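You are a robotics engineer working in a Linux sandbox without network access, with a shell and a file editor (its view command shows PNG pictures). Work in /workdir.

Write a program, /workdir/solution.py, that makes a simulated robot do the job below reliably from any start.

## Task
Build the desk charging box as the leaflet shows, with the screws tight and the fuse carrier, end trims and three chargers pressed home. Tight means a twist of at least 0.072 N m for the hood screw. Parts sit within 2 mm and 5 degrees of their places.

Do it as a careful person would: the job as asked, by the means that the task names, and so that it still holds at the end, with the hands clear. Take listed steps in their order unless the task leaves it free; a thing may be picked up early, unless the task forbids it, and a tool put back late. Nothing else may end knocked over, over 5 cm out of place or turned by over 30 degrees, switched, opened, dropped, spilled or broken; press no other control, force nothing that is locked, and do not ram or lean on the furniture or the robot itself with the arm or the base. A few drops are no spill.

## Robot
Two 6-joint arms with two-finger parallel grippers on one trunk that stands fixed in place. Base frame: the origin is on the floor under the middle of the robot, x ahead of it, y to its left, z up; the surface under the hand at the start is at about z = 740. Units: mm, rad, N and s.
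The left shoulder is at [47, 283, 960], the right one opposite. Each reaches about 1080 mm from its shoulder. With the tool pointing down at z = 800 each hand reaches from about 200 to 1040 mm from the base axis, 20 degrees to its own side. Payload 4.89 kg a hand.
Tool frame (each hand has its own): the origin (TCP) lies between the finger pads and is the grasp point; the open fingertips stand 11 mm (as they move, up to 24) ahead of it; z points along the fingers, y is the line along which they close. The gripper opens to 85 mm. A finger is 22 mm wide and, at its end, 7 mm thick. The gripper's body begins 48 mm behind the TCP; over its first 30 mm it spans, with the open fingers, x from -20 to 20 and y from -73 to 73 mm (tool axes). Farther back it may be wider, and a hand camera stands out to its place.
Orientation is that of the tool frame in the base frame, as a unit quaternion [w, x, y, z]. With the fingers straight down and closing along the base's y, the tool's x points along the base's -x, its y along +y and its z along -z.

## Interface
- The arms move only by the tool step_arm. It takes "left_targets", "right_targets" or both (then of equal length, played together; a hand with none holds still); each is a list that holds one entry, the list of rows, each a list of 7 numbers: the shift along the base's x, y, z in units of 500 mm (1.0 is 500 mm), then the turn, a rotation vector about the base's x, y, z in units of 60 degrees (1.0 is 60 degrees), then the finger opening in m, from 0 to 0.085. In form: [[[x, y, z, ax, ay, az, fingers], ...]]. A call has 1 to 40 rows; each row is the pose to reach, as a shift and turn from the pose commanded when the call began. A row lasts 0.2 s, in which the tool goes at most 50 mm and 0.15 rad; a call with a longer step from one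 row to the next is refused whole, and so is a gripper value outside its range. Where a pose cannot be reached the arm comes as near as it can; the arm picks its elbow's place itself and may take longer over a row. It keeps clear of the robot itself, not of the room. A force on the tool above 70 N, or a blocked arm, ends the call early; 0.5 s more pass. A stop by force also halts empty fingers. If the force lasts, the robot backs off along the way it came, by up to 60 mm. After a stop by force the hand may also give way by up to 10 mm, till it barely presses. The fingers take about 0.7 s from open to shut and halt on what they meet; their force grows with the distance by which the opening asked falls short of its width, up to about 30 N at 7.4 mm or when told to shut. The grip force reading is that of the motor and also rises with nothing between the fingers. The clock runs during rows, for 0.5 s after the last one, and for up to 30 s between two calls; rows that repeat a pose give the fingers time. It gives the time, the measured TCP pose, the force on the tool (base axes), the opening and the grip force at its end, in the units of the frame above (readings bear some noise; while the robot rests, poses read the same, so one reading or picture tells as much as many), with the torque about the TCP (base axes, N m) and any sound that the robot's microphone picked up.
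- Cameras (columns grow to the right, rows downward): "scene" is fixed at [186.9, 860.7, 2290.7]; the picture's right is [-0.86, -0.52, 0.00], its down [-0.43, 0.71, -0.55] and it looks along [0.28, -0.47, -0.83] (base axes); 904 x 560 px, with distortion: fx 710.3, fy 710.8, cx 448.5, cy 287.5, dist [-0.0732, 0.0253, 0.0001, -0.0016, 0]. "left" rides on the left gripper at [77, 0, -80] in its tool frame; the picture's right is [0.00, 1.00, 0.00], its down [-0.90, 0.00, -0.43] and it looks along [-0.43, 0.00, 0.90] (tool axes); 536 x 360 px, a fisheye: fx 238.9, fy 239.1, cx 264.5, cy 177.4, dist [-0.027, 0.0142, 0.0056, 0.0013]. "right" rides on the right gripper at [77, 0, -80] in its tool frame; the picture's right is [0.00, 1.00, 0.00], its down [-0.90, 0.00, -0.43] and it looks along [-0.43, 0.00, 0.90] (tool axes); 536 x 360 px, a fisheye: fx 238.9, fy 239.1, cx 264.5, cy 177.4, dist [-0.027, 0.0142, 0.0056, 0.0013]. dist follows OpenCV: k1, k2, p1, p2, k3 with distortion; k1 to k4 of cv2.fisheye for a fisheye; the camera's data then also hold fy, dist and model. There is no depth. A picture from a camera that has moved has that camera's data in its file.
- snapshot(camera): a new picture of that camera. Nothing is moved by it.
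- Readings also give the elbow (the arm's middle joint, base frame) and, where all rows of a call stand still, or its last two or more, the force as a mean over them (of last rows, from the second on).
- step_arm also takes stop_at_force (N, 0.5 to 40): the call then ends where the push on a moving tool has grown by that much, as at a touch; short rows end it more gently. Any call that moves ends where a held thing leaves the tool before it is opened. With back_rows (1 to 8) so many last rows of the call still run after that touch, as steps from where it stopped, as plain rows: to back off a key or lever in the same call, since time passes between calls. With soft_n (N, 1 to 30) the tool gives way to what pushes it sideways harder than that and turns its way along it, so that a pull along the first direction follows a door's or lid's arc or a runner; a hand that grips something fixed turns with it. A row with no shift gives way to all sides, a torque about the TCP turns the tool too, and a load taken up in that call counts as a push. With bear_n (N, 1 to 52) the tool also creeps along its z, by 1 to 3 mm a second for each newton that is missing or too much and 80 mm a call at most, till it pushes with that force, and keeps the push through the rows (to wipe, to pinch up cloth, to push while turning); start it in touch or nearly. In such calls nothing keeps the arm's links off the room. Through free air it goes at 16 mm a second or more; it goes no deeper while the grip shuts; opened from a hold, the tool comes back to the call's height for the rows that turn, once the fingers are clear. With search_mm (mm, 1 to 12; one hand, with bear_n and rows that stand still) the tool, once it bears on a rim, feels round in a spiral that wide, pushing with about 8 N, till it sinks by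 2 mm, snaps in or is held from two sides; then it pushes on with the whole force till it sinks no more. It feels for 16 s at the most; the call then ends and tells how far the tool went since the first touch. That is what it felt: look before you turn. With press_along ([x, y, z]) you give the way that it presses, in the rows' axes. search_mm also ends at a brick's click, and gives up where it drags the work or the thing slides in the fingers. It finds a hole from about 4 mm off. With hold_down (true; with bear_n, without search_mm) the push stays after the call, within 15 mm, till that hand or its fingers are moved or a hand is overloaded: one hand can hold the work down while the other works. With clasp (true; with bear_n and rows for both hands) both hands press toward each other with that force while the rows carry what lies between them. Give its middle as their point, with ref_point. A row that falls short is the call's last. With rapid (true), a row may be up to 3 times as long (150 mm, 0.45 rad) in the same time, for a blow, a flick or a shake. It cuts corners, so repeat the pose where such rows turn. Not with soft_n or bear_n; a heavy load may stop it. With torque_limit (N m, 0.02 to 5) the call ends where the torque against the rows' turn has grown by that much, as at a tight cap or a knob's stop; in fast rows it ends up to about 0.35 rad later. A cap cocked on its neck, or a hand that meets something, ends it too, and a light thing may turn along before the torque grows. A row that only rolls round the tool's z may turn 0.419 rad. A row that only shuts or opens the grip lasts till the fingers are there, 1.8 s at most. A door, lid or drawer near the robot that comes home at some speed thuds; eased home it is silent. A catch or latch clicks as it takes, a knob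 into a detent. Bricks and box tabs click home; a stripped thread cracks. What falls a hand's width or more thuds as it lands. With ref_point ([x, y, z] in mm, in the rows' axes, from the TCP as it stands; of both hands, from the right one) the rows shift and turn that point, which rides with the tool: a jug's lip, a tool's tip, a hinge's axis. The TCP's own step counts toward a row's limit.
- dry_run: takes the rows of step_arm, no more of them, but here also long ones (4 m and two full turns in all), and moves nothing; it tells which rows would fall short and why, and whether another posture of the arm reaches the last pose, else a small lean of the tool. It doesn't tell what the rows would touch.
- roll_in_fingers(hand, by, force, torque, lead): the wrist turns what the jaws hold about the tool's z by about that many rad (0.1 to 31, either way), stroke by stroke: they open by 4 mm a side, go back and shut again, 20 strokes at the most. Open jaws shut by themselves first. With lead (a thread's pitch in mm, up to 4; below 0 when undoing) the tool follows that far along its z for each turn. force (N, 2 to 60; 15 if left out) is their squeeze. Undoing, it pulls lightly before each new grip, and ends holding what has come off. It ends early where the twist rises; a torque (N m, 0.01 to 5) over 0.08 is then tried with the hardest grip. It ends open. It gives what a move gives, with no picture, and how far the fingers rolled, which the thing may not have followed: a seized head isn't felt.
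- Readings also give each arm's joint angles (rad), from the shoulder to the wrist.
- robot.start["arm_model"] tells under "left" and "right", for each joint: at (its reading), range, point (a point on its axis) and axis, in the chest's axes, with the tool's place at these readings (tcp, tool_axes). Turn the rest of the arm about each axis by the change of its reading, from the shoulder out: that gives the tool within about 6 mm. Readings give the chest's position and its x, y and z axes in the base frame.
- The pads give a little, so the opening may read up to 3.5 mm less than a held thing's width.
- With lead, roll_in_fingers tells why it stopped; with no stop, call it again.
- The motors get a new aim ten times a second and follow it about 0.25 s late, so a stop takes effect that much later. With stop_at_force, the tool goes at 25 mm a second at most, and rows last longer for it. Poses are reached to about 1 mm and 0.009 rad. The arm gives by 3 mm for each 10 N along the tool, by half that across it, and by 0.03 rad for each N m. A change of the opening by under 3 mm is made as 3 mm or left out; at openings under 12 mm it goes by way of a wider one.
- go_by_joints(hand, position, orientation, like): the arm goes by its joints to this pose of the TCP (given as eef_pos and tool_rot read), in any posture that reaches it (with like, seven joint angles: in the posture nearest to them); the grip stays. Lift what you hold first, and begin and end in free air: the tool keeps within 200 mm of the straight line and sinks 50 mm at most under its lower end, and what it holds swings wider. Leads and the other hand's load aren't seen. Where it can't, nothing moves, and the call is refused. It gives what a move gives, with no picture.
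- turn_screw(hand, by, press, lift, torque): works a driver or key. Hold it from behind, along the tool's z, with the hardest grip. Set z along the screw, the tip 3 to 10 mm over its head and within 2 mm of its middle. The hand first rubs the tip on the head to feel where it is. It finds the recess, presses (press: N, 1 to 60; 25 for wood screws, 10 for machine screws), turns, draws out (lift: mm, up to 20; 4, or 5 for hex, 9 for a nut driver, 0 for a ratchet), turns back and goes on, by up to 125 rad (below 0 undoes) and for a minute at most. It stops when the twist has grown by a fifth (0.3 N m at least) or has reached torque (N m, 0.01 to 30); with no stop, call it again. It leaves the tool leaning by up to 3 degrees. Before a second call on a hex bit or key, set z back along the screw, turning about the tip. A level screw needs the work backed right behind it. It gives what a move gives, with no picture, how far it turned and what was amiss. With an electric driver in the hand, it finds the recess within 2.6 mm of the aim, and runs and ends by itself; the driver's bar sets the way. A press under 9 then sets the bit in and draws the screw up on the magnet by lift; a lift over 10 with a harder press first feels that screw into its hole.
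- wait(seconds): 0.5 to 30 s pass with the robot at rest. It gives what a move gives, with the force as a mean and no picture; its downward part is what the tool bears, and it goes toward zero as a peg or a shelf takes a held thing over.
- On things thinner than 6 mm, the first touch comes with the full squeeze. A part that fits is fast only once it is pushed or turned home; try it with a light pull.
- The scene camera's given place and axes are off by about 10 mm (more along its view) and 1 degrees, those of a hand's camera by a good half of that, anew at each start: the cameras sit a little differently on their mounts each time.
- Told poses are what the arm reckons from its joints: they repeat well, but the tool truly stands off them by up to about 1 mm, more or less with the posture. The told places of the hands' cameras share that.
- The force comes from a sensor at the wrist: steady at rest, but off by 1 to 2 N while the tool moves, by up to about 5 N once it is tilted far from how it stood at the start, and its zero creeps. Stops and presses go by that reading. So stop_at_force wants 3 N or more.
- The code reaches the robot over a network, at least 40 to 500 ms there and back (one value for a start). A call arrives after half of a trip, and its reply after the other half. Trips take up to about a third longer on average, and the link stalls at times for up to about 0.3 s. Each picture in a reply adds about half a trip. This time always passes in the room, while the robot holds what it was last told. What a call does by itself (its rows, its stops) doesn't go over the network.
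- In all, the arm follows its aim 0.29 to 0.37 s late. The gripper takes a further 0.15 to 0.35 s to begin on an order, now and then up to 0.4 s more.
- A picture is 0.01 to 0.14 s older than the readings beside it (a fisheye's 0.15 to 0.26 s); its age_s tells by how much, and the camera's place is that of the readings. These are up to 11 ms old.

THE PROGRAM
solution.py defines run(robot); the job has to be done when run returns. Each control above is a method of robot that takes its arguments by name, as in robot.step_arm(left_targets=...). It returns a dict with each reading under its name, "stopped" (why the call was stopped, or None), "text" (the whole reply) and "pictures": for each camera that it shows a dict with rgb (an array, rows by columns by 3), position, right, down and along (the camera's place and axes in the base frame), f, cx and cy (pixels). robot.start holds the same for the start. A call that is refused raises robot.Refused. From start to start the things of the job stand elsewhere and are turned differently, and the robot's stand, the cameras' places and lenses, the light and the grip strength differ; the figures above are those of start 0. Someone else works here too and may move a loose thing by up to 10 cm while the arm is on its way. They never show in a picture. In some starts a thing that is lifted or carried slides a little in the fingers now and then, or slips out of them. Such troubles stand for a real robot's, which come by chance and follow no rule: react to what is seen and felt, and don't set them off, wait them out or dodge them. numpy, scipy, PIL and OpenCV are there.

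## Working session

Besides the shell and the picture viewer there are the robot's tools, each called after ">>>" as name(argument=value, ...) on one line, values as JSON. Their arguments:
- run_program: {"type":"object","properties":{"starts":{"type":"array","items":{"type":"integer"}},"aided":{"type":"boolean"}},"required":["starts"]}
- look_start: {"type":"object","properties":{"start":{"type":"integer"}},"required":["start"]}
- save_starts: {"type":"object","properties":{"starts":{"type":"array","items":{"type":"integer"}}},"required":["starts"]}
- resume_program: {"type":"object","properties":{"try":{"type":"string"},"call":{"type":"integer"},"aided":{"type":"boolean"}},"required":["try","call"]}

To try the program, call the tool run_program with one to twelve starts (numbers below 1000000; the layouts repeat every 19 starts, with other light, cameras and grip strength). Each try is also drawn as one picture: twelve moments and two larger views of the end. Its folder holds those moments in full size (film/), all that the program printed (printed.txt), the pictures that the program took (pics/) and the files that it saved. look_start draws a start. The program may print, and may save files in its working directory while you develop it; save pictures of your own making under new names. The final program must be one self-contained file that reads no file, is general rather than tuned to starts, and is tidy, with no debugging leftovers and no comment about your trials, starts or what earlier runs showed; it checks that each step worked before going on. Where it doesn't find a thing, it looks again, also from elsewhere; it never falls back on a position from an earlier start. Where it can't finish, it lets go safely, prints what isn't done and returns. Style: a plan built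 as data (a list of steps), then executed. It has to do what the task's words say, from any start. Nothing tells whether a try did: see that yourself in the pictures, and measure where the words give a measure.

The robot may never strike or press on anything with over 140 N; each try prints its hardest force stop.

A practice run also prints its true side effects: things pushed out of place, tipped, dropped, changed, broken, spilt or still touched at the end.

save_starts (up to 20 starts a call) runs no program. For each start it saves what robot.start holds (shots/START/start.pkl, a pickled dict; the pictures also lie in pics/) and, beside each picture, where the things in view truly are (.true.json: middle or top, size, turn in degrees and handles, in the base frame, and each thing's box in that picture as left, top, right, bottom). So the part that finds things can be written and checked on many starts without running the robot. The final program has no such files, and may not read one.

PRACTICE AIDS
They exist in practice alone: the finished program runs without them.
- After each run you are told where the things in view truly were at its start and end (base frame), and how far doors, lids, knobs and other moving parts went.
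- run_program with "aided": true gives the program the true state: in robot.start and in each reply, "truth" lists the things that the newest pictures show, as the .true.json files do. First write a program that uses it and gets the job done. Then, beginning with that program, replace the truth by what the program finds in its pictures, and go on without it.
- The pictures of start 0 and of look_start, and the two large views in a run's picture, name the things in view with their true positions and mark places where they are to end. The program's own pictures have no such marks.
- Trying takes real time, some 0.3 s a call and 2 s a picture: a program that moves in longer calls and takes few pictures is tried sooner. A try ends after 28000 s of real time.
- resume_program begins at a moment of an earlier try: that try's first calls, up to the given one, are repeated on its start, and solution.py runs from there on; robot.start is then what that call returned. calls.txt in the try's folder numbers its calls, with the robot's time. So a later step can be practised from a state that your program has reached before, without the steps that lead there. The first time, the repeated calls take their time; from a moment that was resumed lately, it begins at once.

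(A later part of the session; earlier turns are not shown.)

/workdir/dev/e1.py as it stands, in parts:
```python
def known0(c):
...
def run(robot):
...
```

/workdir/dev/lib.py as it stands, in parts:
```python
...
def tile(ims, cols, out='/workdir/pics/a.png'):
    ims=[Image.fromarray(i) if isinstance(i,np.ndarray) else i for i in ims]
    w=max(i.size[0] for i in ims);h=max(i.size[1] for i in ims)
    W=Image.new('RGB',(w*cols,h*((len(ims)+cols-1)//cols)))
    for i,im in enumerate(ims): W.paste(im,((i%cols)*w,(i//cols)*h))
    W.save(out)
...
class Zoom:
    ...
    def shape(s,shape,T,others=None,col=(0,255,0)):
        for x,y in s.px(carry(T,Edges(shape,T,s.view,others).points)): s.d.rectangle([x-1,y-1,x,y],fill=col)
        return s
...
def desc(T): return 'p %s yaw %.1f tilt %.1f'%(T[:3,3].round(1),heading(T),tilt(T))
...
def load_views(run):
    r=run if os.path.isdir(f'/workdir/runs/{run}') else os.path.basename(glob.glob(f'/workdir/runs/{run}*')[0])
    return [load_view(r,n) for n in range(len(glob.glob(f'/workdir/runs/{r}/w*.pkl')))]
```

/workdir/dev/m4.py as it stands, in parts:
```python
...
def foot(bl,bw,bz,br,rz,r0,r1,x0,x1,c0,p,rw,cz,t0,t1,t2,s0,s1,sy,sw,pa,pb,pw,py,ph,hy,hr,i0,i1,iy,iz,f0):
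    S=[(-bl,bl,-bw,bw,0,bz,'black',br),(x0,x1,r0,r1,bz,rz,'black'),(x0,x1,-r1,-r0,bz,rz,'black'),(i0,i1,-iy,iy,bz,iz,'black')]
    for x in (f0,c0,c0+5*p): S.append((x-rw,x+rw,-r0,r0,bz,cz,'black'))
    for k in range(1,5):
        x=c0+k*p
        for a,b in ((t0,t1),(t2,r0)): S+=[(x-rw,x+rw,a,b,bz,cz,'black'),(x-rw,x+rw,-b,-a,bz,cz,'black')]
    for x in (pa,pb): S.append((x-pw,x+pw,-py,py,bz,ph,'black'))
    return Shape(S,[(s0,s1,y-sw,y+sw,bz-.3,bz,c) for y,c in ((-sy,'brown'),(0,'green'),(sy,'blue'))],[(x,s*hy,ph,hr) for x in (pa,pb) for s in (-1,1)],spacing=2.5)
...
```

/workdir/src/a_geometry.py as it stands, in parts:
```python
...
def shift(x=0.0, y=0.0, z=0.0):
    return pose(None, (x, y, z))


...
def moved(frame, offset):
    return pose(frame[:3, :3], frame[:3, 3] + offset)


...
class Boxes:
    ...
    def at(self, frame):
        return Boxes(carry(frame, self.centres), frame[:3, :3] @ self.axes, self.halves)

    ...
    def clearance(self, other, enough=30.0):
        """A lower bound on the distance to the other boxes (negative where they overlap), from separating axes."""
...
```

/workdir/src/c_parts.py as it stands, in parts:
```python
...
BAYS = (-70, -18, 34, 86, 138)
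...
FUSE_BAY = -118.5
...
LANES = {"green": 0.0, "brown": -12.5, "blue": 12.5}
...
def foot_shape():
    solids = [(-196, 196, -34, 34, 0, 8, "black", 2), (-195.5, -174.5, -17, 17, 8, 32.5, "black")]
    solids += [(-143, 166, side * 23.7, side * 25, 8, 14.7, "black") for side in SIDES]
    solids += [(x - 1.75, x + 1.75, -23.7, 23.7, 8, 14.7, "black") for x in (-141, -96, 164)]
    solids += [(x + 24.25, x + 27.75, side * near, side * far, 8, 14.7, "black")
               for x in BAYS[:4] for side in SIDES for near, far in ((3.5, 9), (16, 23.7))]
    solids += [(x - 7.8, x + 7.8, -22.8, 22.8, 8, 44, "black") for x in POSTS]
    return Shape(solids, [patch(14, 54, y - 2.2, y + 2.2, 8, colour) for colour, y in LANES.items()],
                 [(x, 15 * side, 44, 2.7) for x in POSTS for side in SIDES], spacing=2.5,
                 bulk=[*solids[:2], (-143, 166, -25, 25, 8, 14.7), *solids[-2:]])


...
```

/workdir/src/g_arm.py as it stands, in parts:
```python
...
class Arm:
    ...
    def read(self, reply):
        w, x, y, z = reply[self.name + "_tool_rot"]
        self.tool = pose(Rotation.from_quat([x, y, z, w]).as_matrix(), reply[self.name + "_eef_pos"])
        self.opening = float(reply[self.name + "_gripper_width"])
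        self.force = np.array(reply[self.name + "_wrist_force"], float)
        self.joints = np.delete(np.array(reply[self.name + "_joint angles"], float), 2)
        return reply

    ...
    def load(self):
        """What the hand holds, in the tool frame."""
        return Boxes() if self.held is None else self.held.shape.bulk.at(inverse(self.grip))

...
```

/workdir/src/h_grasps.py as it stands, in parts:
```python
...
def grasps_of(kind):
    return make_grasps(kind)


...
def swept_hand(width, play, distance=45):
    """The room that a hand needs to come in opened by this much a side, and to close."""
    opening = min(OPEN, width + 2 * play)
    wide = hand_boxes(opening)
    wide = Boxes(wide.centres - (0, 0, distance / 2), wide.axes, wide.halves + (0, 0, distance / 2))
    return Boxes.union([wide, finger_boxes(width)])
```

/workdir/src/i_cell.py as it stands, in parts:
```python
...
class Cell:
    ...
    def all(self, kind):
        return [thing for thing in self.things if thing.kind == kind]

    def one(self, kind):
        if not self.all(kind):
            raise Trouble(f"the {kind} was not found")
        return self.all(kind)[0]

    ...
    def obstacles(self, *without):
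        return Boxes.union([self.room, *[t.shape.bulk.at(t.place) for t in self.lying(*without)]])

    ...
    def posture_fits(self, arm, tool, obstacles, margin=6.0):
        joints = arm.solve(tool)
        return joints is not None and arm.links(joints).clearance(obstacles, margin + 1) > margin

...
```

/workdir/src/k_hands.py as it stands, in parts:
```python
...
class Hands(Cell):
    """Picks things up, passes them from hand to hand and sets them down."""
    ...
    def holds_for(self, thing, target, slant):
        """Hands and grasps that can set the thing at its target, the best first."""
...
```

```bash
cd /workdir && cat src/k_hands.py dev/hooks.py dev/e1.py dev/lib.py dev/build.sh dev/col.py
```

```text
# ---------------------------------------------------------------- taking, handing over and setting down

IN_FINGERS = (1.5, 0.2, 1.5, 0.01, 0.03, 0.01)
ON_TABLE = (5, 5, 0.8, 0.004, 0.004, 0.1)


@dataclass(eq=False)
class Pick:
    arm: Arm
    grasp: Grasp
    play: float
    cost: float
    lean: float = 0.0

    def tool(self, place):
        tip = shift(z=finger_reach(self.grasp.width) - 8)
        return place @ self.grasp.tool @ tip @ turn(X, self.lean) @ inverse(tip)


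def awkwardness(arm, tool):
    joints = arm.solve(tool)
    return (180 - tilt(tool)) / 90 + 0.05 * abs(joints[5]) + 0.3 * (abs(joints[5]) > 2.7) + max(0.0, 0.4 - joints[2])


class Hands(Cell):
    """Picks things up, passes them from hand to hand and sets them down."""

    def pick_with(self, arm, thing, grasp, obstacles, lean=0.0):
        """The way to take the thing with this grasp, or None."""
        pick = Pick(arm, grasp, 0.0, 0.0, lean)
        tool = pick.tool(thing.place)
        if tilt(tool) < 105 or not all(self.posture_fits(arm, way, obstacles) for way in (tool, back(tool, 35))):
            return None
        for play in (7.0, 4.5, 3.0):
            room = swept_hand(grasp.width, play).at(tool).clearance(obstacles, 5)
            if room > 1.5:
                pick.play = play + abs(lean) / 4
                pick.cost = grasp.cost + awkwardness(arm, tool) + (7 - play) / 12 + (5 - room) / 12 + abs(lean) / 10
                return pick
        return None

    def release_play(self, arm, grasp, target, obstacles):
        """How far the fingers may open with the thing at its target; None if the hand does not fit there."""
        tool = target @ grasp.tool
        ways = tool, moved(tool, 45 * Z), back(tool, 35)
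        if tilt(tool) < 105 or not all(self.posture_fits(arm, way, obstacles) for way in ways):
            return None
        for play in (4.0, 2.5):
            if swept_hand(grasp.width, play).at(tool).clearance(obstacles, 5) > 1.2:
                return play
        return None

    def picks(self, thing, arms, grasps, lean=0.0):
        obstacles = self.obstacles(thing)
        found = (self.pick_with(arm, thing, grasp, obstacles, lean) for arm in arms for grasp in grasps)
        return sorted((pick for pick in found if pick), key=lambda pick: pick.cost)

    def holds_for(self, thing, target, slant):
        """Hands and grasps that can set the thing at its target, the best first."""
        obstacles, found = self.obstacles(thing), []
        for arm, grasp in itertools.product(self.arms, grasps_of(thing.kind)):
            play = self.release_play(arm, grasp, target, obstacles) if grasp.slant < slant else None
            if play:
                cost = grasp.cost + awkwardness(arm, target @ grasp.tool) + (4 - play) / 10
                found.append(Pick(arm, grasp, play, cost))
        return sorted(found, key=lambda hold: hold.cost)

    def close_on(self, thing, pick):
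        arm, width = pick.arm, pick.grasp.width
        tool = pick.tool(thing.place)
        outside = max(0.0, finger_reach(width) - carry(inverse(tool) @ thing.place, thing.shape.bulk.corners())[..., 2].min())
        stopped = arm.slide(back(tool, min(outside + 6, gap(arm.tool, tool)[0])))
        stopped = stopped or arm.slide(tool, pace=5, stop_at_force=7)
        if stopped and gap(arm.tool, tool)[0] > 2.5:
            arm.slide(back(tool, 45))
            raise Trouble(f"the fingers met something on their way to the {thing.kind}")
        if not stopped:
            arm.settle(tool, 0.5)
        arm.fingers(0)
        if not max(width - 4.5, 0.8) < arm.opening < width + 2:
            arm.fingers(width + 2 * pick.play)
            arm.slide(back(tool, 45))
            raise Trouble(f"the fingers did not close on the {thing.kind}")
        arm.held, arm.grip, arm.width = thing, pick.grasp.tool, width

    def take(self, thing, pick):
        arm = pick.arm
        arm.asked = min(OPEN, pick.grasp.width + 2 * pick.play)
        tool, obstacles = pick.tool(thing.place), self.obstacles(thing)
        self.go(arm, next(back(tool, d) for d in (65, 50, 35) if d == 35 or self.posture_fits(arm, back(tool, d), obstacles)))
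        view, others = self.picture(arm), self.screens(thing)
        views = [view] + [old for old in thing.views if old.arm is arm]
        thing.place = refine(thing.shape, thing.place, views, others, (2, 2, 1.5, 0.03, 0.03, 0.05), reaches=(3, 2, 1.5))
        self.close_on(thing, pick)
        self.lift(arm, 35)

    def lift(self, arm, height):
        arm.slide(arm.forward(self.raised(arm, arm.tool, arm.tool[2, 3] + height)), pace=15)

    def check_hold(self, arm, view=None):
        """Makes sure that the thing is still in the fingers, and finds how it sits there."""
        thing = arm.held
        if not max(arm.width - 4.5, 0.8) < arm.opening < arm.width + 2:
            arm.held = None
            raise Trouble(f"the {thing.kind} left the fingers")
        view = view or self.picture(arm)
        place = refine(thing.shape, view.tool @ inverse(arm.grip), [view], None, IN_FINGERS, view.tool)
        arm.grip = inverse(place) @ view.tool
        return support(thing.shape, place, [view])

    def let_go(self, arm, play):
        thing = arm.held
        thing.place, thing.views = arm.tool @ inverse(arm.grip), []
        arm.fingers(arm.width + 2 * play)
        arm.held = None
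        self.back_out(arm, 40)

    def back_out(self, arm, distance):
        for way in (distance, 0.75 * distance, 0.5 * distance):
            if arm.solve(back(arm.tool, way)) is not None:
                return arm.slide(back(arm.tool, way), pace=20)
        return self.lift(arm, distance)

    # ---- from hand to hand

    def meeting(self, thing, giver, grip, width, taker):
        """A pose of the thing at which both hands can hold it, or None."""
        held, wanted = grip, taker.grasp.tool
        giving = Boxes.union([hand_boxes(width), swept_hand(width, 4)]).at(held)
        if giving.clearance(swept_hand(taker.grasp.width, 5).at(wanted), 5) < 2:
            return None
        obstacles, trials = self.obstacles(thing), []
        for attitude, x in itertools.product(ATTITUDES, (480, 600)):
            place = pose(attitude, (x, 0, 1000)) @ shift(*-thing.shape.middle)
            tools = (giver, place @ held), (taker.arm, place @ wanted)
            if min(tilt(tool) for _, tool in tools) < 65:
                continue
            postures = [arm.solve(tool) for arm, tool in tools]
            if all(joints is not None for joints in postures):
                cost = sum(((180 - tilt(tool)) / 90) ** 2 + 0.3 * (joints[4] - np.pi / 2) ** 2 + 0.03 * joints[5] ** 2
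                           for (_, tool), joints in zip(tools, postures))
                trials.append((cost, place, tools, postures))
        for _, place, tools, postures in sorted(trials, key=lambda trial: trial[0])[:60]:
            links = [arm.links(joints) for (arm, _), joints in zip(tools, postures)]
            hands = [hand_boxes(OPEN).at(tool) for _, tool in tools]
            if (links[0].clearance(links[1], 60) > 45
                    and all(a.clearance(b, 30) > 20 for a, b in zip(links, hands[::-1]))
                    and Boxes.union([*hands, thing.shape.bulk.at(place)]).clearance(obstacles) > 25
                    and all(self.posture_fits(arm, back(tool, d), obstacles, 20) for arm, tool in tools for d in (0, 80))):
                return place
        return None

    def hand_over(self, giver, taker, place):
        thing, arm = giver.held, taker.arm
        self.go(giver, place @ giver.grip)
        self.check_hold(giver)
        thing.place = giver.tool @ inverse(giver.grip)
        arm.asked = min(OPEN, taker.grasp.width + 10)
        self.go(arm, back(thing.place @ taker.grasp.tool, 70), alone=False)
        view = self.picture(arm)
        view.screens = Boxes.union([gripper_boxes(a.opening).grown(0.7).at(a.tool) for a in self.arms])
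        thing.place = refine(thing.shape, thing.place, [view], None, (2, 2, 2, 0.02, 0.02, 0.02))
        self.close_on(thing, Pick(arm, taker.grasp, 5.0, 0.0))
        giver.fingers(giver.width + 8)
        giver.held = None
        self.back_out(giver, 70)
        self.check_hold(arm)


ATTITUDES = Rotation.random(1500, random_state=0).as_matrix()


# ======== dev hooks
import time as _time, pickle as _pickle, traceback as _tb, os as _os
np.set_printoptions(suppress=True, linewidth=200, precision=2)
_T0 = _time.time(); _N = [0, 0]; _LOG = open('log.txt', 'w'); _TRUTH = {}
def log(*a):
    print('[%d %.0fs]' % (_N[0], _time.time() - _T0), *a, file=_LOG, flush=True)
def desc(T): return '%s y%.1f t%.1f' % (T[:3, 3].round(1), heading(T), tilt(T))
def rel(A, B):
    r = inverse(A) @ B; return '%s %s' % (r[:3, 3].round(2), np.degrees(rotation_vector(r)).round(1))
class _Spy:
    def __init__(s, r): s._r = r; s.start = r.start; s.Refused = r.Refused
    def __getattr__(s, k):
        f = getattr(s._r, k)
        def g(**kw):
            o = f(**kw); _N[0] += 1; s.last = o
            if o.get('truth'): s.truth = o['truth']
            if k == 'snapshot': return o
            h = kw.get('hand') or ('left' if 'left_targets' in kw else 'right' if 'right_targets' in kw else None)
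            opt = {a: b for a, b in kw.items() if not a.endswith('_targets')}
            n = len(kw[h + '_targets'][0]) if k == 'step_arm' else ''
            extra = [l for l in o['text'].split('\n') if l and not l.startswith(('left_', 'right_', 'chest', 'time', 'truth')) and 'joints allow' not in l]
            hs = [h] if h else ['left', 'right']
            log('   ', k, n, opt or '', *['%s %s F%s w%s g%s' % (h[0], o[h + '_eef_pos'], o[h + '_wrist_force'], o[h + '_gripper_width'], o[h + '_grasp_force']) for h in hs if h + '_eef_pos' in o], 't', o.get('time'), ('STOP ' + str(o['stopped'])) if o['stopped'] else '', ' | '.join(extra)[:600])
            return o
        return g
_picture = Cell.picture
def _pic(self, arm):
    v = _picture(self, arm); v.n = _N[1]; _N[1] += 1
    p = dict(v.picture); p['rgb'] = None
    _pickle.dump(dict(pic=p, png=cv2.imencode('.png', v.picture['rgb'])[1], tool=v.tool, mount=arm.mount, white=arm.white, hand=arm.name, screens=vars(v.screens), opening=arm.opening,
        things=[(t.kind, t.place) for t in self.lying()], held=[(a.held.kind, a.tool @ inverse(a.grip)) for a in self.arms if a.held is not None], truth=getattr(self.robot, 'truth', None), call=_N[0]), open('w%03d.pkl' % v.n, 'wb'))
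    log('    picture', v.n, arm.name)
    return v
Cell.picture = _pic

def known0(c):
    add = lambda k, T: c.things.append(Thing(k, T))
    add('foot', flat(672.4, 4.7, 740, -94.1)); add('hood', flat(933.4, -15, 752, -90))
    for k, x in (('green', 797), ('brown', 833), ('blue', 869)): add(k + ' bar', flat(x, -15, 762, -90))
    add('switch', flat(744.4, 365.2, 752, -91)); add('socket', flat(676.5, 358.9, 752, -128)); add('socket', flat(924.5, 361.5, 752, -175)); add('usb', flat(770, 297.7, 752, 105))
    for k, p in (('socket', (918, 203, 768)), ('fuse block', (685, 438, 761)), ('fuse carrier', (797, 226, 756))): add(k, shift(*p) @ shift(*-SHAPES[k].middle))
    for y in (-302, -397): add('trim', flat(746, y, 752, 0))
    for y in (-294.5, -362.5, -430.5): add('charger', flat(826, y, 754, -90))
    add('driver', flat(933, -310, 740, -3)); add('stand', flat(932.5, -309, 740, 0)); add('rack', flat(688.9, -332.7, 752, -.4))
    c.room = Boxes.union([c.room, Boxes.spanning([(0, 2000, -800, -665, 700, 2000), (1200, 1300, -900, 900, 700, 2000)]),
        Boxes.spanning([(-137, 137, -102, 102, 0, 12)]).at(flat(798, 333.5, 740, 2.9)), Boxes.spanning([(780, 986, -210, 180, 740, 752), (664, 870, -467, -257, 740, 752)]),
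        Boxes.spanning([(0, 10, -215, 215, 0, 330)]).at(shift(986, -15, 740) @ turn(Y, 15))])

def setup(robot):
    c = Hands(robot)
    for a in c.arms:
        p = robot.start['pictures'][a.name]; a.mount = find_mount([p])
    c.left.white = np.array([140., 142, 136]); c.right.white = np.array([157., 156, 148])
    return c

def examine(c, t, arm=None):
    t.views = c.look_round(t.centre, 2, arm=arm); o = c.screens(t); old = t.place
    if t.shape.radius < 50: sc, t.place = search(t.shape, t.centre, t.views, o)
    else: t.place = refine(t.shape, t.place, t.views, o, ON_TABLE); sc = support(t.shape, t.place, t.views, o)
    log('examine', t.kind, '%.2f' % sc, desc(t.place))

def fetch(c, t, targets, slant=1):
    examine(c, t)
    best = []
    for target in targets:
        for h in c.holds_for(t, target, slant)[:16]:
            for p in c.picks(t, [h.arm], [h.grasp]): best.append((p.cost + h.cost, p, h, target))
    if best:
        _, p, h, target = min(best, key=lambda b: b[0]); log('direct', p.arm.name, p.grasp.width, desc(p.grasp.tool), p.play, h.play)
        c.take(t, p); log('hold', c.check_hold(p.arm), rel(p.grasp.tool, p.arm.grip)); return h, target
    for p in c.picks(t, c.arms, grasps_of(t.kind))[:60]:
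        for target in targets:
            for h in [h for h in c.holds_for(t, target, slant) if h.arm is not p.arm][:8]:
                m = c.meeting(t, p.arm, p.grasp.tool, p.grasp.width, h)
                if m is not None:
                    log('handover', p.arm.name, p.grasp.width, desc(p.grasp.tool), 'to', h.grasp.width, desc(h.grasp.tool), 'at', desc(m))
                    c.take(t, p); log('hold', c.check_hold(p.arm), rel(p.grasp.tool, p.arm.grip))
                    c.hand_over(p.arm, h, m); log('hold', c.check_hold(h.arm), rel(h.grasp.tool, h.arm.grip)); return h, target
    raise Trouble('no way')

def fit(c, t, seat, engage, press=0, ref=None):
    foot = c.one('foot'); seats = [seat @ w for w in t.shape.twins]; targets = [foot.place @ s for s in seats]
    h, target = fetch(c, t, targets); seat = inverse(foot.place) @ target; arm = h.arm
    c.go(arm, moved(foot.place @ seat @ arm.grip, Z * (engage + 22)))
    for up in (engage + 3, None):
        v = c.picture(arm); g0 = arm.grip; sc = c.check_hold(arm, v)
        r = ref or foot; old = r.place
        oth = Boxes.union([c.screens(r), t.shape.boxes.at(v.tool @ inverse(arm.grip))])
        r.place = refine(r.shape, r.place, [v], oth, ON_TABLE)
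        log('hover: hold %.2f' % sc, rel(g0, arm.grip), 'ref %.2f' % support(r.shape, r.place, [v], oth), rel(old, r.place), desc(r.place))
        if ref: foot.place = r.place @ inverse(r.seat)
        for x in c.things:
            if x.seat is not None: x.place = foot.place @ x.seat
        goal = foot.place @ seat @ arm.grip
        arm.slide(moved(goal, Z * (engage + 3)), pace=10); arm.settle(moved(goal, Z * (engage + 3)))
    f0 = arm.rest()
    arm.slide(moved(goal, -Z * 4), pace=2, stop_at_force=5); log('first touch above seat', (arm.tool[:3, 3] - goal[:3, 3]).round(1), arm.rest() - f0)
    for n in ((8, 16, 24, 32) if press else (8,)):
        arm.send([arm.tool] * 10, bear_n=n); log('bear', n, (arm.tool[:3, 3] - goal[:3, 3]).round(1), arm.force - f0)
    c.picture(arm)
    c.let_go(arm, h.play); t.seat = seat
    v = c.picture(arm); T = refine(t.shape, foot.place @ seat, [v], c.screens(t), (2, 2, 5, .03, .03, .03)); t.place = foot.place @ seat
    log('FITTED', t.kind, rel(t.place, T), 'truth', [(x['centre'], x['yaw'], x['tilt']) for x in c.robot.truth if np.linalg.norm(np.array(x['centre']) - t.centre) < 15])

def run(robot):
    robot = _Spy(robot); c = setup(robot); known0(c)
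    try:
        for k in ('green', 'brown', 'blue'): fit(c, c.one(k + ' bar'), shift(34, LANES[k], 8), 7)
        fit(c, c.one('fuse block'), shift(FUSE_BAY, 0, 8), 7)
        fit(c, c.one('fuse carrier'), shift(FUSE_BAY, 0, 20), 14, 1)
        for t, x in zip([c.one('switch'), *c.all('socket'), c.one('usb')], BAYS): fit(c, t, shift(x, 0, 8), 20)
        fit(c, c.one('hood'), shift(9, 0, 8), 44)
    except Exception:
        log(_tb.format_exc()); print(_tb.format_exc()[-600:])
    _pickle.dump([(t.kind, t.place, t.seat) for t in c.things], open('things.pkl', 'wb'))
"""loads src/*.py into one namespace, plus offline helpers"""
import glob, pickle, os, json, time
for _f in sorted(glob.glob('/workdir/src/*.py')):
    exec(compile(open(_f).read(), _f, 'exec'))
from PIL import Image, ImageDraw
np.set_printoptions(suppress=True, linewidth=170, precision=2)
def tile(ims, cols, out='/workdir/pics/a.png'):
    ims=[Image.fromarray(i) if isinstance(i,np.ndarray) else i for i in ims]
    w=max(i.size[0] for i in ims);h=max(i.size[1] for i in ims)
    W=Image.new('RGB',(w*cols,h*((len(ims)+cols-1)//cols)))
    for i,im in enumerate(ims): W.paste(im,((i%cols)*w,(i//cols)*h))
    W.save(out)
def q2R(q): return Rotation.from_quat([q[1], q[2], q[3], q[0]]).as_matrix()
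def table_white(pics):
    px=np.concatenate([p['rgb'][20:200:3,90:440:3].reshape(-1,3) for p in pics]).astype(float)
    ch=px/px.sum(1,keepdims=True).clip(1); ok=(abs(ch-1/3).max(1)<0.06)&(px.mean(1)>70)
    return np.median(px[ok],0)
def old_views(run):
    V=[pickle.load(open(f,'rb')) for f in sorted(glob.glob(f'/workdir/runs/{run}/v*.pkl'))]
    out=[None]*len(V)
    for h in ('left','right'):
        ids=[i for i,v in enumerate(V) if v['cam']==h]
        if not ids: continue
        m=find_mount([V[i]['pic'] for i in ids[:4]]); w=table_white([V[i]['pic'] for i in ids])
        for i in ids:
            p=V[i]['pic']; R=Rotation.from_matrix(np.column_stack([p['right'],p['down'],p['along']])).as_matrix()@MOUNT[:3,:3].T
            T=pose(R,V[i]['p']); out[i]=View(p,T,m,w,gripper_boxes(85).grown(1).at(T)); out[i].truth=V[i]['truth']; out[i].hand=h
    return out
class Zoom:
    def __init__(s, view, P, half, size=420, gain=1, gamma=1, up=None):
        w=unit(np.asarray(P,float)-view.eye); r=unit(np.cross(w,up if up is not None else (Z if abs(w[2])<.97 else X))); u=np.cross(r,w)
        s.view=view; s.P=np.asarray(P,float); s.r=r; s.u=u; s.w=w; s.k=size/2/half; s.size=size
        t=(np.arange(size)+.5-size/2)/s.k; G=s.P+t[None,:,None]*r-t[:,None,None]*u; uv=view.project(G).astype(np.float32)
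        im=cv2.remap(view.image,uv[...,0],uv[...,1],cv2.INTER_CUBIC)
        s.im=Image.fromarray((255*np.clip(im*gain/255,0,1)**gamma).astype(np.uint8)); s.d=ImageDraw.Draw(s.im)
    def px(s,Q):
        d=np.asarray(Q,float)-s.view.eye; q=s.view.eye+d*((s.P-s.view.eye)@s.w/(d@s.w))[...,None]-s.P
        return np.stack([q@s.r,-q@s.u],-1)*s.k+s.size/2
    def shape(s,shape,T,others=None,col=(0,255,0)):
        for x,y in s.px(carry(T,Edges(shape,T,s.view,others).points)): s.d.rectangle([x-1,y-1,x,y],fill=col)
        return s
    def text(s,t): s.d.text((3,3),str(t),fill=(255,255,0)); return s
def ortho(view,T,xr,yr,k=8,gain=1,gamma=1,step=5,label=''):
    xs=np.arange(xr[0],xr[1],1/k)+.5/k; ys=np.arange(yr[1],yr[0],-1/k)-.5/k
    G=carry(T,np.stack(np.broadcast_arrays(xs[None],ys[:,None],0.),-1)); uv=view.project(G).astype(np.float32)
    im=Image.fromarray((255*np.clip(cv2.remap(view.image,uv[...,0],uv[...,1],cv2.INTER_CUBIC)*gain/255,0,1)**gamma).astype(np.uint8)); d=ImageDraw.Draw(im,'RGBA')
    for x in np.arange(np.ceil(xr[0]/step)*step,xr[1],step): u=(x-xr[0])*k; d.line([(u,0),(u,len(ys))],fill=(255,255,0,45)); d.text((u+1,0),'%g'%x,fill=(255,255,0,255))
    for y in np.arange(np.ceil(yr[0]/step)*step,yr[1],step): v=(yr[1]-y)*k; d.line([(0,v),(len(xs),v)],fill=(255,255,0,45)); d.text((0,v+1),'%g'%y,fill=(255,255,0,255))
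    d.text((30,12),label,fill=(0,255,255,255)); return im
def desc(T): return 'p %s yaw %.1f tilt %.1f'%(T[:3,3].round(1),heading(T),tilt(T))
def load_view(run,n):
    d=pickle.load(open(glob.glob(f'/workdir/runs/{run}*')[0]+f'/w{n:03d}.pkl' if not os.path.isdir(f'/workdir/runs/{run}') else f'/workdir/runs/{run}/w{n:03d}.pkl','rb')); p=d['pic']; p['rgb']=cv2.imdecode(d['png'],1)
    v=View(p,d['tool'],d['mount'],d['white'],Boxes(**d['screens'])); v.d=d; v.n=n; v.picture=p; return v
def load_views(run):
    r=run if os.path.isdir(f'/workdir/runs/{run}') else os.path.basename(glob.glob(f'/workdir/runs/{run}*')[0])
    return [load_view(r,n) for n in range(len(glob.glob(f'/workdir/runs/{r}/w*.pkl')))]
#!/bin/bash
# build.sh [extra dev files...]  -> solution.py
cd /workdir; cat src/*.py "$@" > solution.py; python3 -c "import ast;ast.parse(open('/workdir/solution.py').read())" && wc -l solution.py
from lib import *
NAME={'charging box foot':'foot','green busbar':'green bar','brown busbar':'brown bar','blue busbar':'blue bar','fuse block':'fuse block','switch module':'switch','socket module':'socket','usb module':'usb','window hood':'hood','fuse carrier':'fuse carrier','hood screw':'screw','end trim':'trim','cube charger':'charger'}
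def truths(V):
    out={}
    for v in V:
        for t in (v.truth or []) if v else []:
            if t['name'] in NAME: out[(t['name'],*np.round(np.array(t['centre'][:2])/3))]=t
    return list(out.values())
if __name__=='__main__':
    D={}
    for run in ['004_start0']+[f'006_start{s}' for s in (1,2,3,5,6,8,10,11,12,13,15,17)]:
        V=[v for v in old_views(run) if v]; print(run,V[0].white,V[-1].white)
        for t in truths(V):
            if t['tilt']>1: continue
            k=NAME[t['name']]; s=SHAPES[k]; T=flat(*t['centre'],t['yaw'])@shift(*-s.middle)
            vs=sorted(V,key=lambda v:np.linalg.norm(v.eye-t['centre'])+1e4*(not v.sees(np.array([t['centre']]))[0]))[:5]
            if k!='screw': T=refine(s,T,vs,slack=(2,2,1,.01,.01,.03),reaches=(2,1.5))
            for v in vs:
                P=carry(T,s.skin); ok=v.sees(P)&(((v.eye-P)*(s.normals@T[:3,:3].T)).sum(1)/np.linalg.norm(v.eye-P,axis=1)>.35)&~s.boxes.at(T).hide(v.eye,carry(T,s.skin+.3*s.normals))
                c=v.colours(P[ok])
                for i,n in enumerate(s.colours):
                    m=s.tints[ok]==i
                    if m.any(): D.setdefault(n+'/'+k,[]).append(np.c_[c[m],s.normals[ok][m,2]])
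            if k=='green bar':
                for v in V[:22]:
                    P=carry(T,np.c_[np.random.uniform(-180,180,200),np.random.uniform(-12,90,200),np.full(200,-10)]); P=P[abs(carry(inverse(T),P)[:,0])>150]; P=P[v.sees(P)]
                    D.setdefault('wood',[]).append(np.c_[v.colours(P),np.ones(len(P))])
                    P=carry(T,np.c_[np.random.uniform(-600,600,200),np.random.uniform(-300,-260,200),np.full(200,-22)]); P=P[v.sees(P)]
                    D.setdefault('table',[]).append(np.c_[v.colours(P),np.ones(len(P))])
    D={k:np.concatenate(v) for k,v in D.items()}; pickle.dump(D,open('col.pkl','wb'))
    for k in sorted(D):
        for nm,m in (('top',D[k][:,3]>.5),('side',D[k][:,3]<.5)):
            if m.sum()<20: continue
            c=np.log(D[k][m,:3]+.04); q=lambda a:np.percentile(a,[10,50,90])
            print('%-18s %-4s'%(k,nm),'max',q(D[k][m,:3].max(1)),'r-g',q(c[:,0]-c[:,1]),'g-b',q(c[:,1]-c[:,2]))
```

View /workdir/start0/pics/000_scene.png

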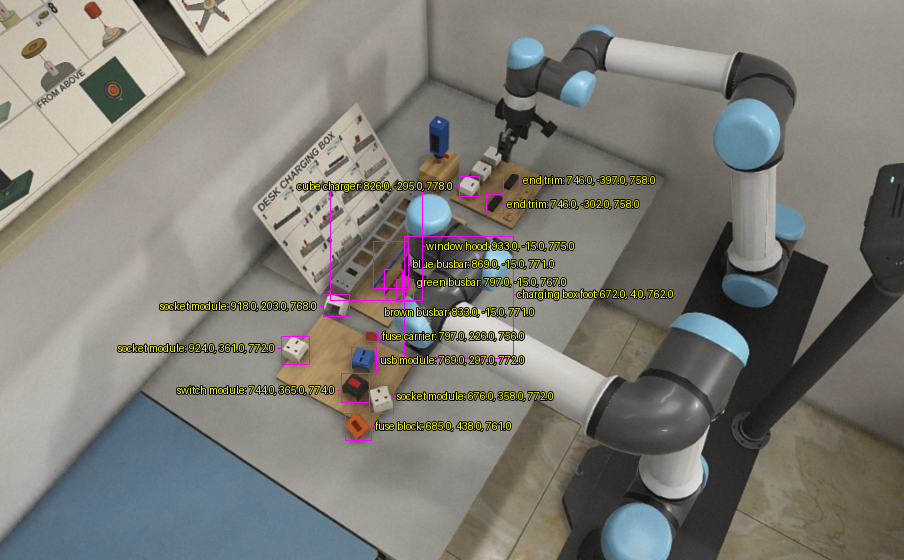

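```bash
cd /workdir/dev && cat > t1.py <<'EOF'
from lib import *
exec(open('e1.py').read().split('def run(')[0])
class R: start=pickle.load(open('../shots/0/start.pkl','rb'))
c=Hands(R); known0(c)
t=c.one('green bar'); foot=c.one('foot')
G=grasps_of('green bar'); print(len(G)); 
for g in G:
    if g.slant<1: print(desc(g.tool), g.width, g.cost)
target=foot.place@shift(34,0,8)
obs=c.obstacles(t)
for g in G:
    if g.slant<1:
        for arm in c.arms:
            tool=target@g.tool
            print(arm.name, [c.posture_fits(arm,w,obs) for w in (tool,moved(tool,45*Z))], [round(swept_hand(g.width,p).at(tool).clearance(obs,5),1) for p in (4,2.5)], [round(swept_hand(g.width,p).at(t.place@g.tool).clearance(obs,5),1) for p in (7,3)])
v=load_views('007_start0')
tile([Zoom(x,t.centre,140,600).shape(t.shape,t.place).im for x in v],2)
EOF
python3 t1.py
```

```text
172
p [ 0.   0.  21.4] yaw -0.0 tilt 180.0 5.0 0.5962847939999439
p [ 0.   0.  21.4] yaw 180.0 tilt 180.0 5.0 0.5962847939999439
p [ 0.   0.  25.4] yaw -0.0 tilt 180.0 5.0 0.6285393610547089
p [ 0.   0.  25.4] yaw 180.0 tilt 180.0 5.0 0.6285393610547089
p [ 0.   0.  28.4] yaw -0.0 tilt 180.0 5.0 0.769800358919501
p [ 0.   0.  28.4] yaw 180.0 tilt 180.0 5.0 0.769800358919501
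p [34.   0.  21.4] yaw -0.0 tilt 180.0 5.0 1.6666666666666665
p [34.   0.  21.4] yaw 180.0 tilt 180.0 5.0 1.6666666666666665
p [-34.    0.   21.4] yaw -0.0 tilt 180.0 5.0 1.6666666666666665
p [-34.    0.   21.4] yaw 180.0 tilt 180.0 5.0 1.6666666666666665
p [34.   0.  25.4] yaw -0.0 tilt 180.0 5.0 1.6955160284743784
p [34.   0.  25.4] yaw 180.0 tilt 180.0 5.0 1.6955160284743784
p [-34.    0.   25.4] yaw -0.0 tilt 180.0 5.0 1.6955160284743784
p [-34.    0.   25.4] yaw 180.0 tilt 180.0 5.0 1.6955160284743784
p [34.   0.  28.4] yaw -0.0 tilt 180.0 5.0 1.8218637059924296
p [34.   0.  28.4] yaw 180.0 tilt 180.0 5.0 1.8218637059924296
p [-34.    0.   28.4] yaw -0.0 tilt 180.0 5.0 1.8218637059924296
p [-34.    0.   28.4] yaw 180.0 tilt 180.0 5.0 1.8218637059924296
p [34.   0.  30.4] yaw -0.0 tilt 180.0 5.0 1.976607376044901
p [34.   0.  30.4] yaw 180.0 tilt 180.0 5.0 1.976607376044901
p [-34.    0.   30.4] yaw -0.0 tilt 180.0 5.0 1.976607376044901
p [-34.    0.   30.4] yaw 180.0 tilt 180.0 5.0 1.976607376044901
left [True, True] [np.float64(-9.8), np.float64(-9.8)] [5, 5]
right [True, True] [np.float64(-9.8), np.float64(-9.8)] [5, 5]
left [True, True] [np.float64(-9.8), np.float64(-9.8)] [5, 5]
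right [True, True] [np.float64(-9.8), np.float64(-9.8)] [5, 5]
left [True, True] [np.float64(-5.8), np.float64(-5.8)] [5, 5]
right [True, True] [np.float64(-5.8), np.float64(-5.8)] [5, 5]
left [True, True] [np.float64(-5.8), np.float64(-5.8)] [5, 5]
right [True, True] [np.float64(-5.8), np.float64(-5.8)] [5, 5]
left [True, True] [np.float64(-2.8), np.float64(-2.8)] [5, 5]
right [True, True] [np.float64(-2.8), np.float64(-2.8)] [5, 5]
left [True, True] [np.float64(-2.8), np.float64(-2.8)] [5, 5]
right [True, True] [np.float64(-2.8), np.float64(-2.8)] [5, 5]
left [True, True] [np.float64(-9.8), np.float64(-9.8)] [5, 5]
right [True, True] [np.float64(-9.8), np.float64(-9.8)] [5, 5]
left [True, True] [np.float64(-9.8), np.float64(-9.8)] [5, 5]
right [True, True] [np.float64(-9.8), np.float64(-9.8)] [5, 5]
left [True, True] [np.float64(-9.8), np.float64(-9.8)] [5, 5]
right [True, True] [np.float64(-9.8), np.float64(-9.8)] [5, 5]
left [True, True] [np.float64(-9.8), np.float64(-9.8)] [5, 5]
right [True, True] [np.float64(-9.8), np.float64(-9.8)] [5, 5]
left [True, True] [np.float64(-5.8), np.float64(-5.8)] [5, 5]
right [True, True] [np.float64(-5.8), np.float64(-5.8)] [5, 5]
left [True, True] [np.float64(-5.8), np.float64(-5.8)] [5, 5]
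right [True, True] [np.float64(-5.8), np.float64(-5.8)] [5, 5]
left [True, True] [np.float64(-5.8), np.float64(-5.8)] [5, 5]
right [True, True] [np.float64(-5.8), np.float64(-5.8)] [5, 5]
left [True, True] [np.float64(-5.8), np.float64(-5.8)] [5, 5]
right [True, True] [np.float64(-5.8), np.float64(-5.8)] [5, 5]
left [True, True] [np.float64(-2.8), np.float64(-2.8)] [5, 5]
right [True, True] [np.float64(-2.8), np.float64(-2.8)] [5, 5]
left [True, True] [np.float64(-2.8), np.float64(-2.8)] [5, 5]
right [True, True] [np.float64(-2.8), np.float64(-2.8)] [5, 5]
left [True, True] [np.float64(-2.8), np.float64(-2.8)] [5, 5]
right [True, True] [np.float64(-2.8), np.float64(-2.8)] [5, 5]
left [True, True] [np.float64(-2.8), np.float64(-2.8)] [5, 5]
right [True, True] [np.float64(-2.8), np.float64(-2.8)] [5, 5]
left [True, True] [np.float64(-0.8), np.float64(-0.8)] [5, 5]
right [True, True] [np.float64(-0.8), np.float64(-0.8)] [5, 5]
left [True, True] [np.float64(-0.8), np.float64(-0.8)] [5, 5]
right [True, True] [np.float64(-0.8), np.float64(-0.8)] [5, 5]
left [True, True] [np.float64(-0.8), np.float64(-0.8)] [5, 5]
right [True, True] [np.float64(-0.8), np.float64(-0.8)] [5, 5]
left [True, True] [np.float64(-0.8), np.float64(-0.8)] [5, 5]
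right [True, True] [np.float64(-0.8), np.float64(-0.8)] [5, 5]
```

```bash
cd /workdir && python3 - <<'EOF'
import re
p='src/c_parts.py'; s=open(p).read()
s=s.replace("""                 bulk=[*solids[:2], (-143, 166, -25, 25, 8, 14.7), *solids[-2:]])""","""                 bulk=[*solids[:7], *[(x + 24.25, x + 27.75, -23.7, 23.7, 8, 14.7) for x in BAYS[:4]], *solids[-2:]])""")
open(p,'w').write(s)
EOF
cd dev && cat > t1.py <<'EOF'
from lib import *
exec(open('e1.py').read().split('def run(')[0])
class R: start=pickle.load(open('../shots/0/start.pkl','rb'))
c=Hands(R); known0(c)
foot=c.one('foot')
L=[(c.one(k+' bar'),shift(34,LANES[k],8)) for k in ('green','brown','blue')]+[(c.one('fuse block'),shift(FUSE_BAY,0,8)),(c.one('fuse carrier'),shift(FUSE_BAY,0,20))]+[(t,shift(x,0,8)) for t,x in zip([c.one('switch'), *c.all('socket'), c.one('usb')], BAYS)]+[(c.one('hood'),shift(9,0,8))]
for t,seat in L:
    t0=time.time(); H=c.holds_for(t,foot.place@seat,1); print(t.kind,len(H),round(time.time()-t0,2),[(h.arm.name[0],h.grasp.width,h.grasp.tool[:3,3].round(1),h.play,round(h.cost,2)) for h in H[:3]])
    t.place=foot.place@seat
EOF
python3 t1.py; cd ..; dev/build.sh dev/hooks.py dev/e1.py
```

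```text
green bar 4 0.13 [('r', np.float64(5.0), array([ 0. ,  0. , 28.4]), 4.0, np.float64(0.83)), ('l', np.float64(5.0), array([ 0. ,  0. , 28.4]), 4.0, np.float64(0.83)), ('l', np.float64(5.0), array([ 0. ,  0. , 28.4]), 4.0, np.float64(0.87))]
brown bar 20 0.16 [('r', np.float64(5.0), array([ 0. ,  0. , 36.4]), 4.0, np.float64(0.81)), ('l', np.float64(5.0), array([ 0. ,  0. , 36.4]), 4.0, np.float64(0.81)), ('l', np.float64(5.0), array([ 0. ,  0. , 36.4]), 4.0, np.float64(0.85))]
blue bar 20 0.16 [('r', np.float64(5.0), array([ 0. ,  0. , 36.4]), 4.0, np.float64(0.81)), ('l', np.float64(5.0), array([ 0. ,  0. , 36.4]), 4.0, np.float64(0.81)), ('l', np.float64(5.0), array([ 0. ,  0. , 36.4]), 4.0, np.float64(0.85))]
fuse block 60 0.38 [('r', np.float64(45.0), array([ 0.,  0., 30.]), 4.0, np.float64(0.44)), ('l', np.float64(45.0), array([ 0.,  0., 30.]), 4.0, np.float64(0.46)), ('l', np.float64(45.0), array([ 0.,  0., 30.]), 4.0, np.float64(0.48))]
fuse carrier 68 0.34 [('l', np.float64(12.0), array([ 0. ,  0. , 40.5]), 4.0, np.float64(0.5)), ('r', np.float64(12.0), array([ 0. ,  0. , 40.5]), 4.0, np.float64(0.52)), ('l', np.float64(12.0), array([ 0. ,  0. , 44.5]), 4.0, np.float64(0.6))]
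switch 84 0.31 [('r', np.float64(44.8), array([ 0.,  0., 34.]), 4.0, np.float64(0.4)), ('l', np.float64(44.8), array([ 0.,  0., 34.]), 4.0, np.float64(0.41)), ('l', np.float64(44.8), array([ 0.,  0., 34.]), 4.0, np.float64(0.44))]
socket 60 0.32 [('r', np.float64(44.8), array([ 0.,  0., 34.]), 4.0, np.float64(0.4)), ('l', np.float64(44.8), array([ 0.,  0., 34.]), 4.0, np.float64(0.41)), ('l', np.float64(44.8), array([ 0.,  0., 34.]), 4.0, np.float64(0.44))]
socket 60 0.24 [('r', np.float64(44.8), array([ 0.,  0., 34.]), 4.0, np.float64(0.4)), ('l', np.float64(44.8), array([ 0.,  0., 34.]), 4.0, np.float64(0.41)), ('l', np.float64(44.8), array([ 0.,  0., 34.]), 4.0, np.float64(0.44))]
socket 60 0.26 [('l', np.float64(44.8), array([ 0.,  0., 34.]), 4.0, np.float64(0.4)), ('r', np.float64(44.8), array([ 0.,  0., 34.]), 4.0, np.float64(0.41)), ('r', np.float64(44.8), array([ 0.,  0., 34.]), 4.0, np.float64(0.44))]
usb 60 0.32 [('l', np.float64(44.8), array([ 0.,  0., 34.]), 4.0, np.float64(0.4)), ('r', np.float64(44.8), array([ 0.,  0., 34.]), 4.0, np.float64(0.41)), ('r', np.float64(44.8), array([ 0.,  0., 34.]), 4.0, np.float64(0.44))]
hood 84 0.18 [('r', np.float64(58.0), array([ 0. ,  0. , 26.6]), 4.0, np.float64(0.35)), ('l', np.float64(58.0), array([ 0. ,  0. , 26.6]), 4.0, np.float64(0.35)), ('l', np.float64(58.0), array([ 0. ,  0. , 26.6]), 4.0, np.float64(0.39))]
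1460 solution.py
```

>>> run_program(starts=[0], aided=true)

```text
start 0: the program ran to its end; ended at 272 s after 175 calls; force stops 0; side effects: none; picture: runs/008_start0/film.png
truly, at the start (base frame, mm): charging box foot middle [672.0, 4.0, 762.0], turned -94.0 degrees; green busbar middle [797.0, -15.0, 767.0], turned -90.0 degrees; brown busbar middle [833.0, -15.0, 771.0], turned -90.0 degrees; blue busbar middle [869.0, -15.0, 771.0], turned -90.0 degrees; fuse block middle [685.0, 438.0, 761.0], turned -110.0 degrees; switch module middle [744.0, 365.0, 774.0], turned -91.0 degrees; socket module middle [676.0, 358.0, 772.0], turned -128.0 degrees; socket module middle [924.0, 361.0, 772.0], turned -175.0 degrees; socket module middle [918.0, 203.0, 768.0], turned -79.0 degrees; usb module middle [769.0, 297.0, 772.0], turned 105.0 degrees; window hood middle [933.0, -15.0, 775.0], turned -90.0 degrees; fuse carrier middle [797.0, 226.0, 756.0], turned -87.0 degrees; hood screw middle [651.0, -459.0, 743.0], turned 125.0 degrees; end trim middle [746.0, -302.0, 758.0], turned 0.0 degrees; end trim middle [746.0, -397.0, 758.0], turned 0.0 degrees; cube charger middle [826.0, -295.0, 778.0], turned -90.0 degrees
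truly, at the end (base frame, mm): charging box foot middle [672.0, 4.0, 762.0], turned -94.0 degrees; green busbar middle [670.0, -30.0, 753.0], turned -94.0 degrees; brown busbar middle [657.0, -28.0, 757.0], turned -94.0 degrees; blue busbar middle [682.0, -31.0, 757.0], turned -94.0 degrees; fuse block middle [681.0, 123.0, 761.0], turned 86.0 degrees; switch module middle [744.0, 365.0, 774.0], turned -91.0 degrees; socket module middle [676.0, 358.0, 772.0], turned -128.0 degrees; socket module middle [924.0, 361.0, 772.0], turned -175.0 degrees; socket module middle [918.0, 203.0, 768.0], turned -79.0 degrees; usb module middle [769.0, 297.0, 772.0], turned 105.0 degrees; window hood middle [933.0, -15.0, 775.0], turned -90.0 degrees; fuse carrier middle [681.0, 123.0, 776.0], turned 85.0 degrees; end trim middle [746.0, -302.0, 758.0], turned 0.0 degrees; end trim middle [746.0, -397.0, 758.0], turned 0.0 degrees; cube charger middle [826.0, -295.0, 778.0], turned -90.0 degrees; cube charger middle [826.0, -363.0, 778.0], turned -90.0 degrees
Traceback (most recent call last):
  File "solution.py", line 1456, in run
    for t, x in zip([c.one('switch'), *c.all('socket'), c.one('usb')], BAYS): fit(c, t, shift(x, 0, 8), 20)
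                                                                              ~~~^^^^^^^^^^^^^^^^^^^^^^^^^^
  File "solution.py", line 1428, in fit
    h, target = fetch(c, t, targets); seat = inverse(foot.place) @ target; arm = h.arm
                ~~~~~^^^^^^^^^^^^^^^
  File "solution.py", line 1424, in fetch
    raise Trouble('no way')
<run_path>.Trouble: no way
```

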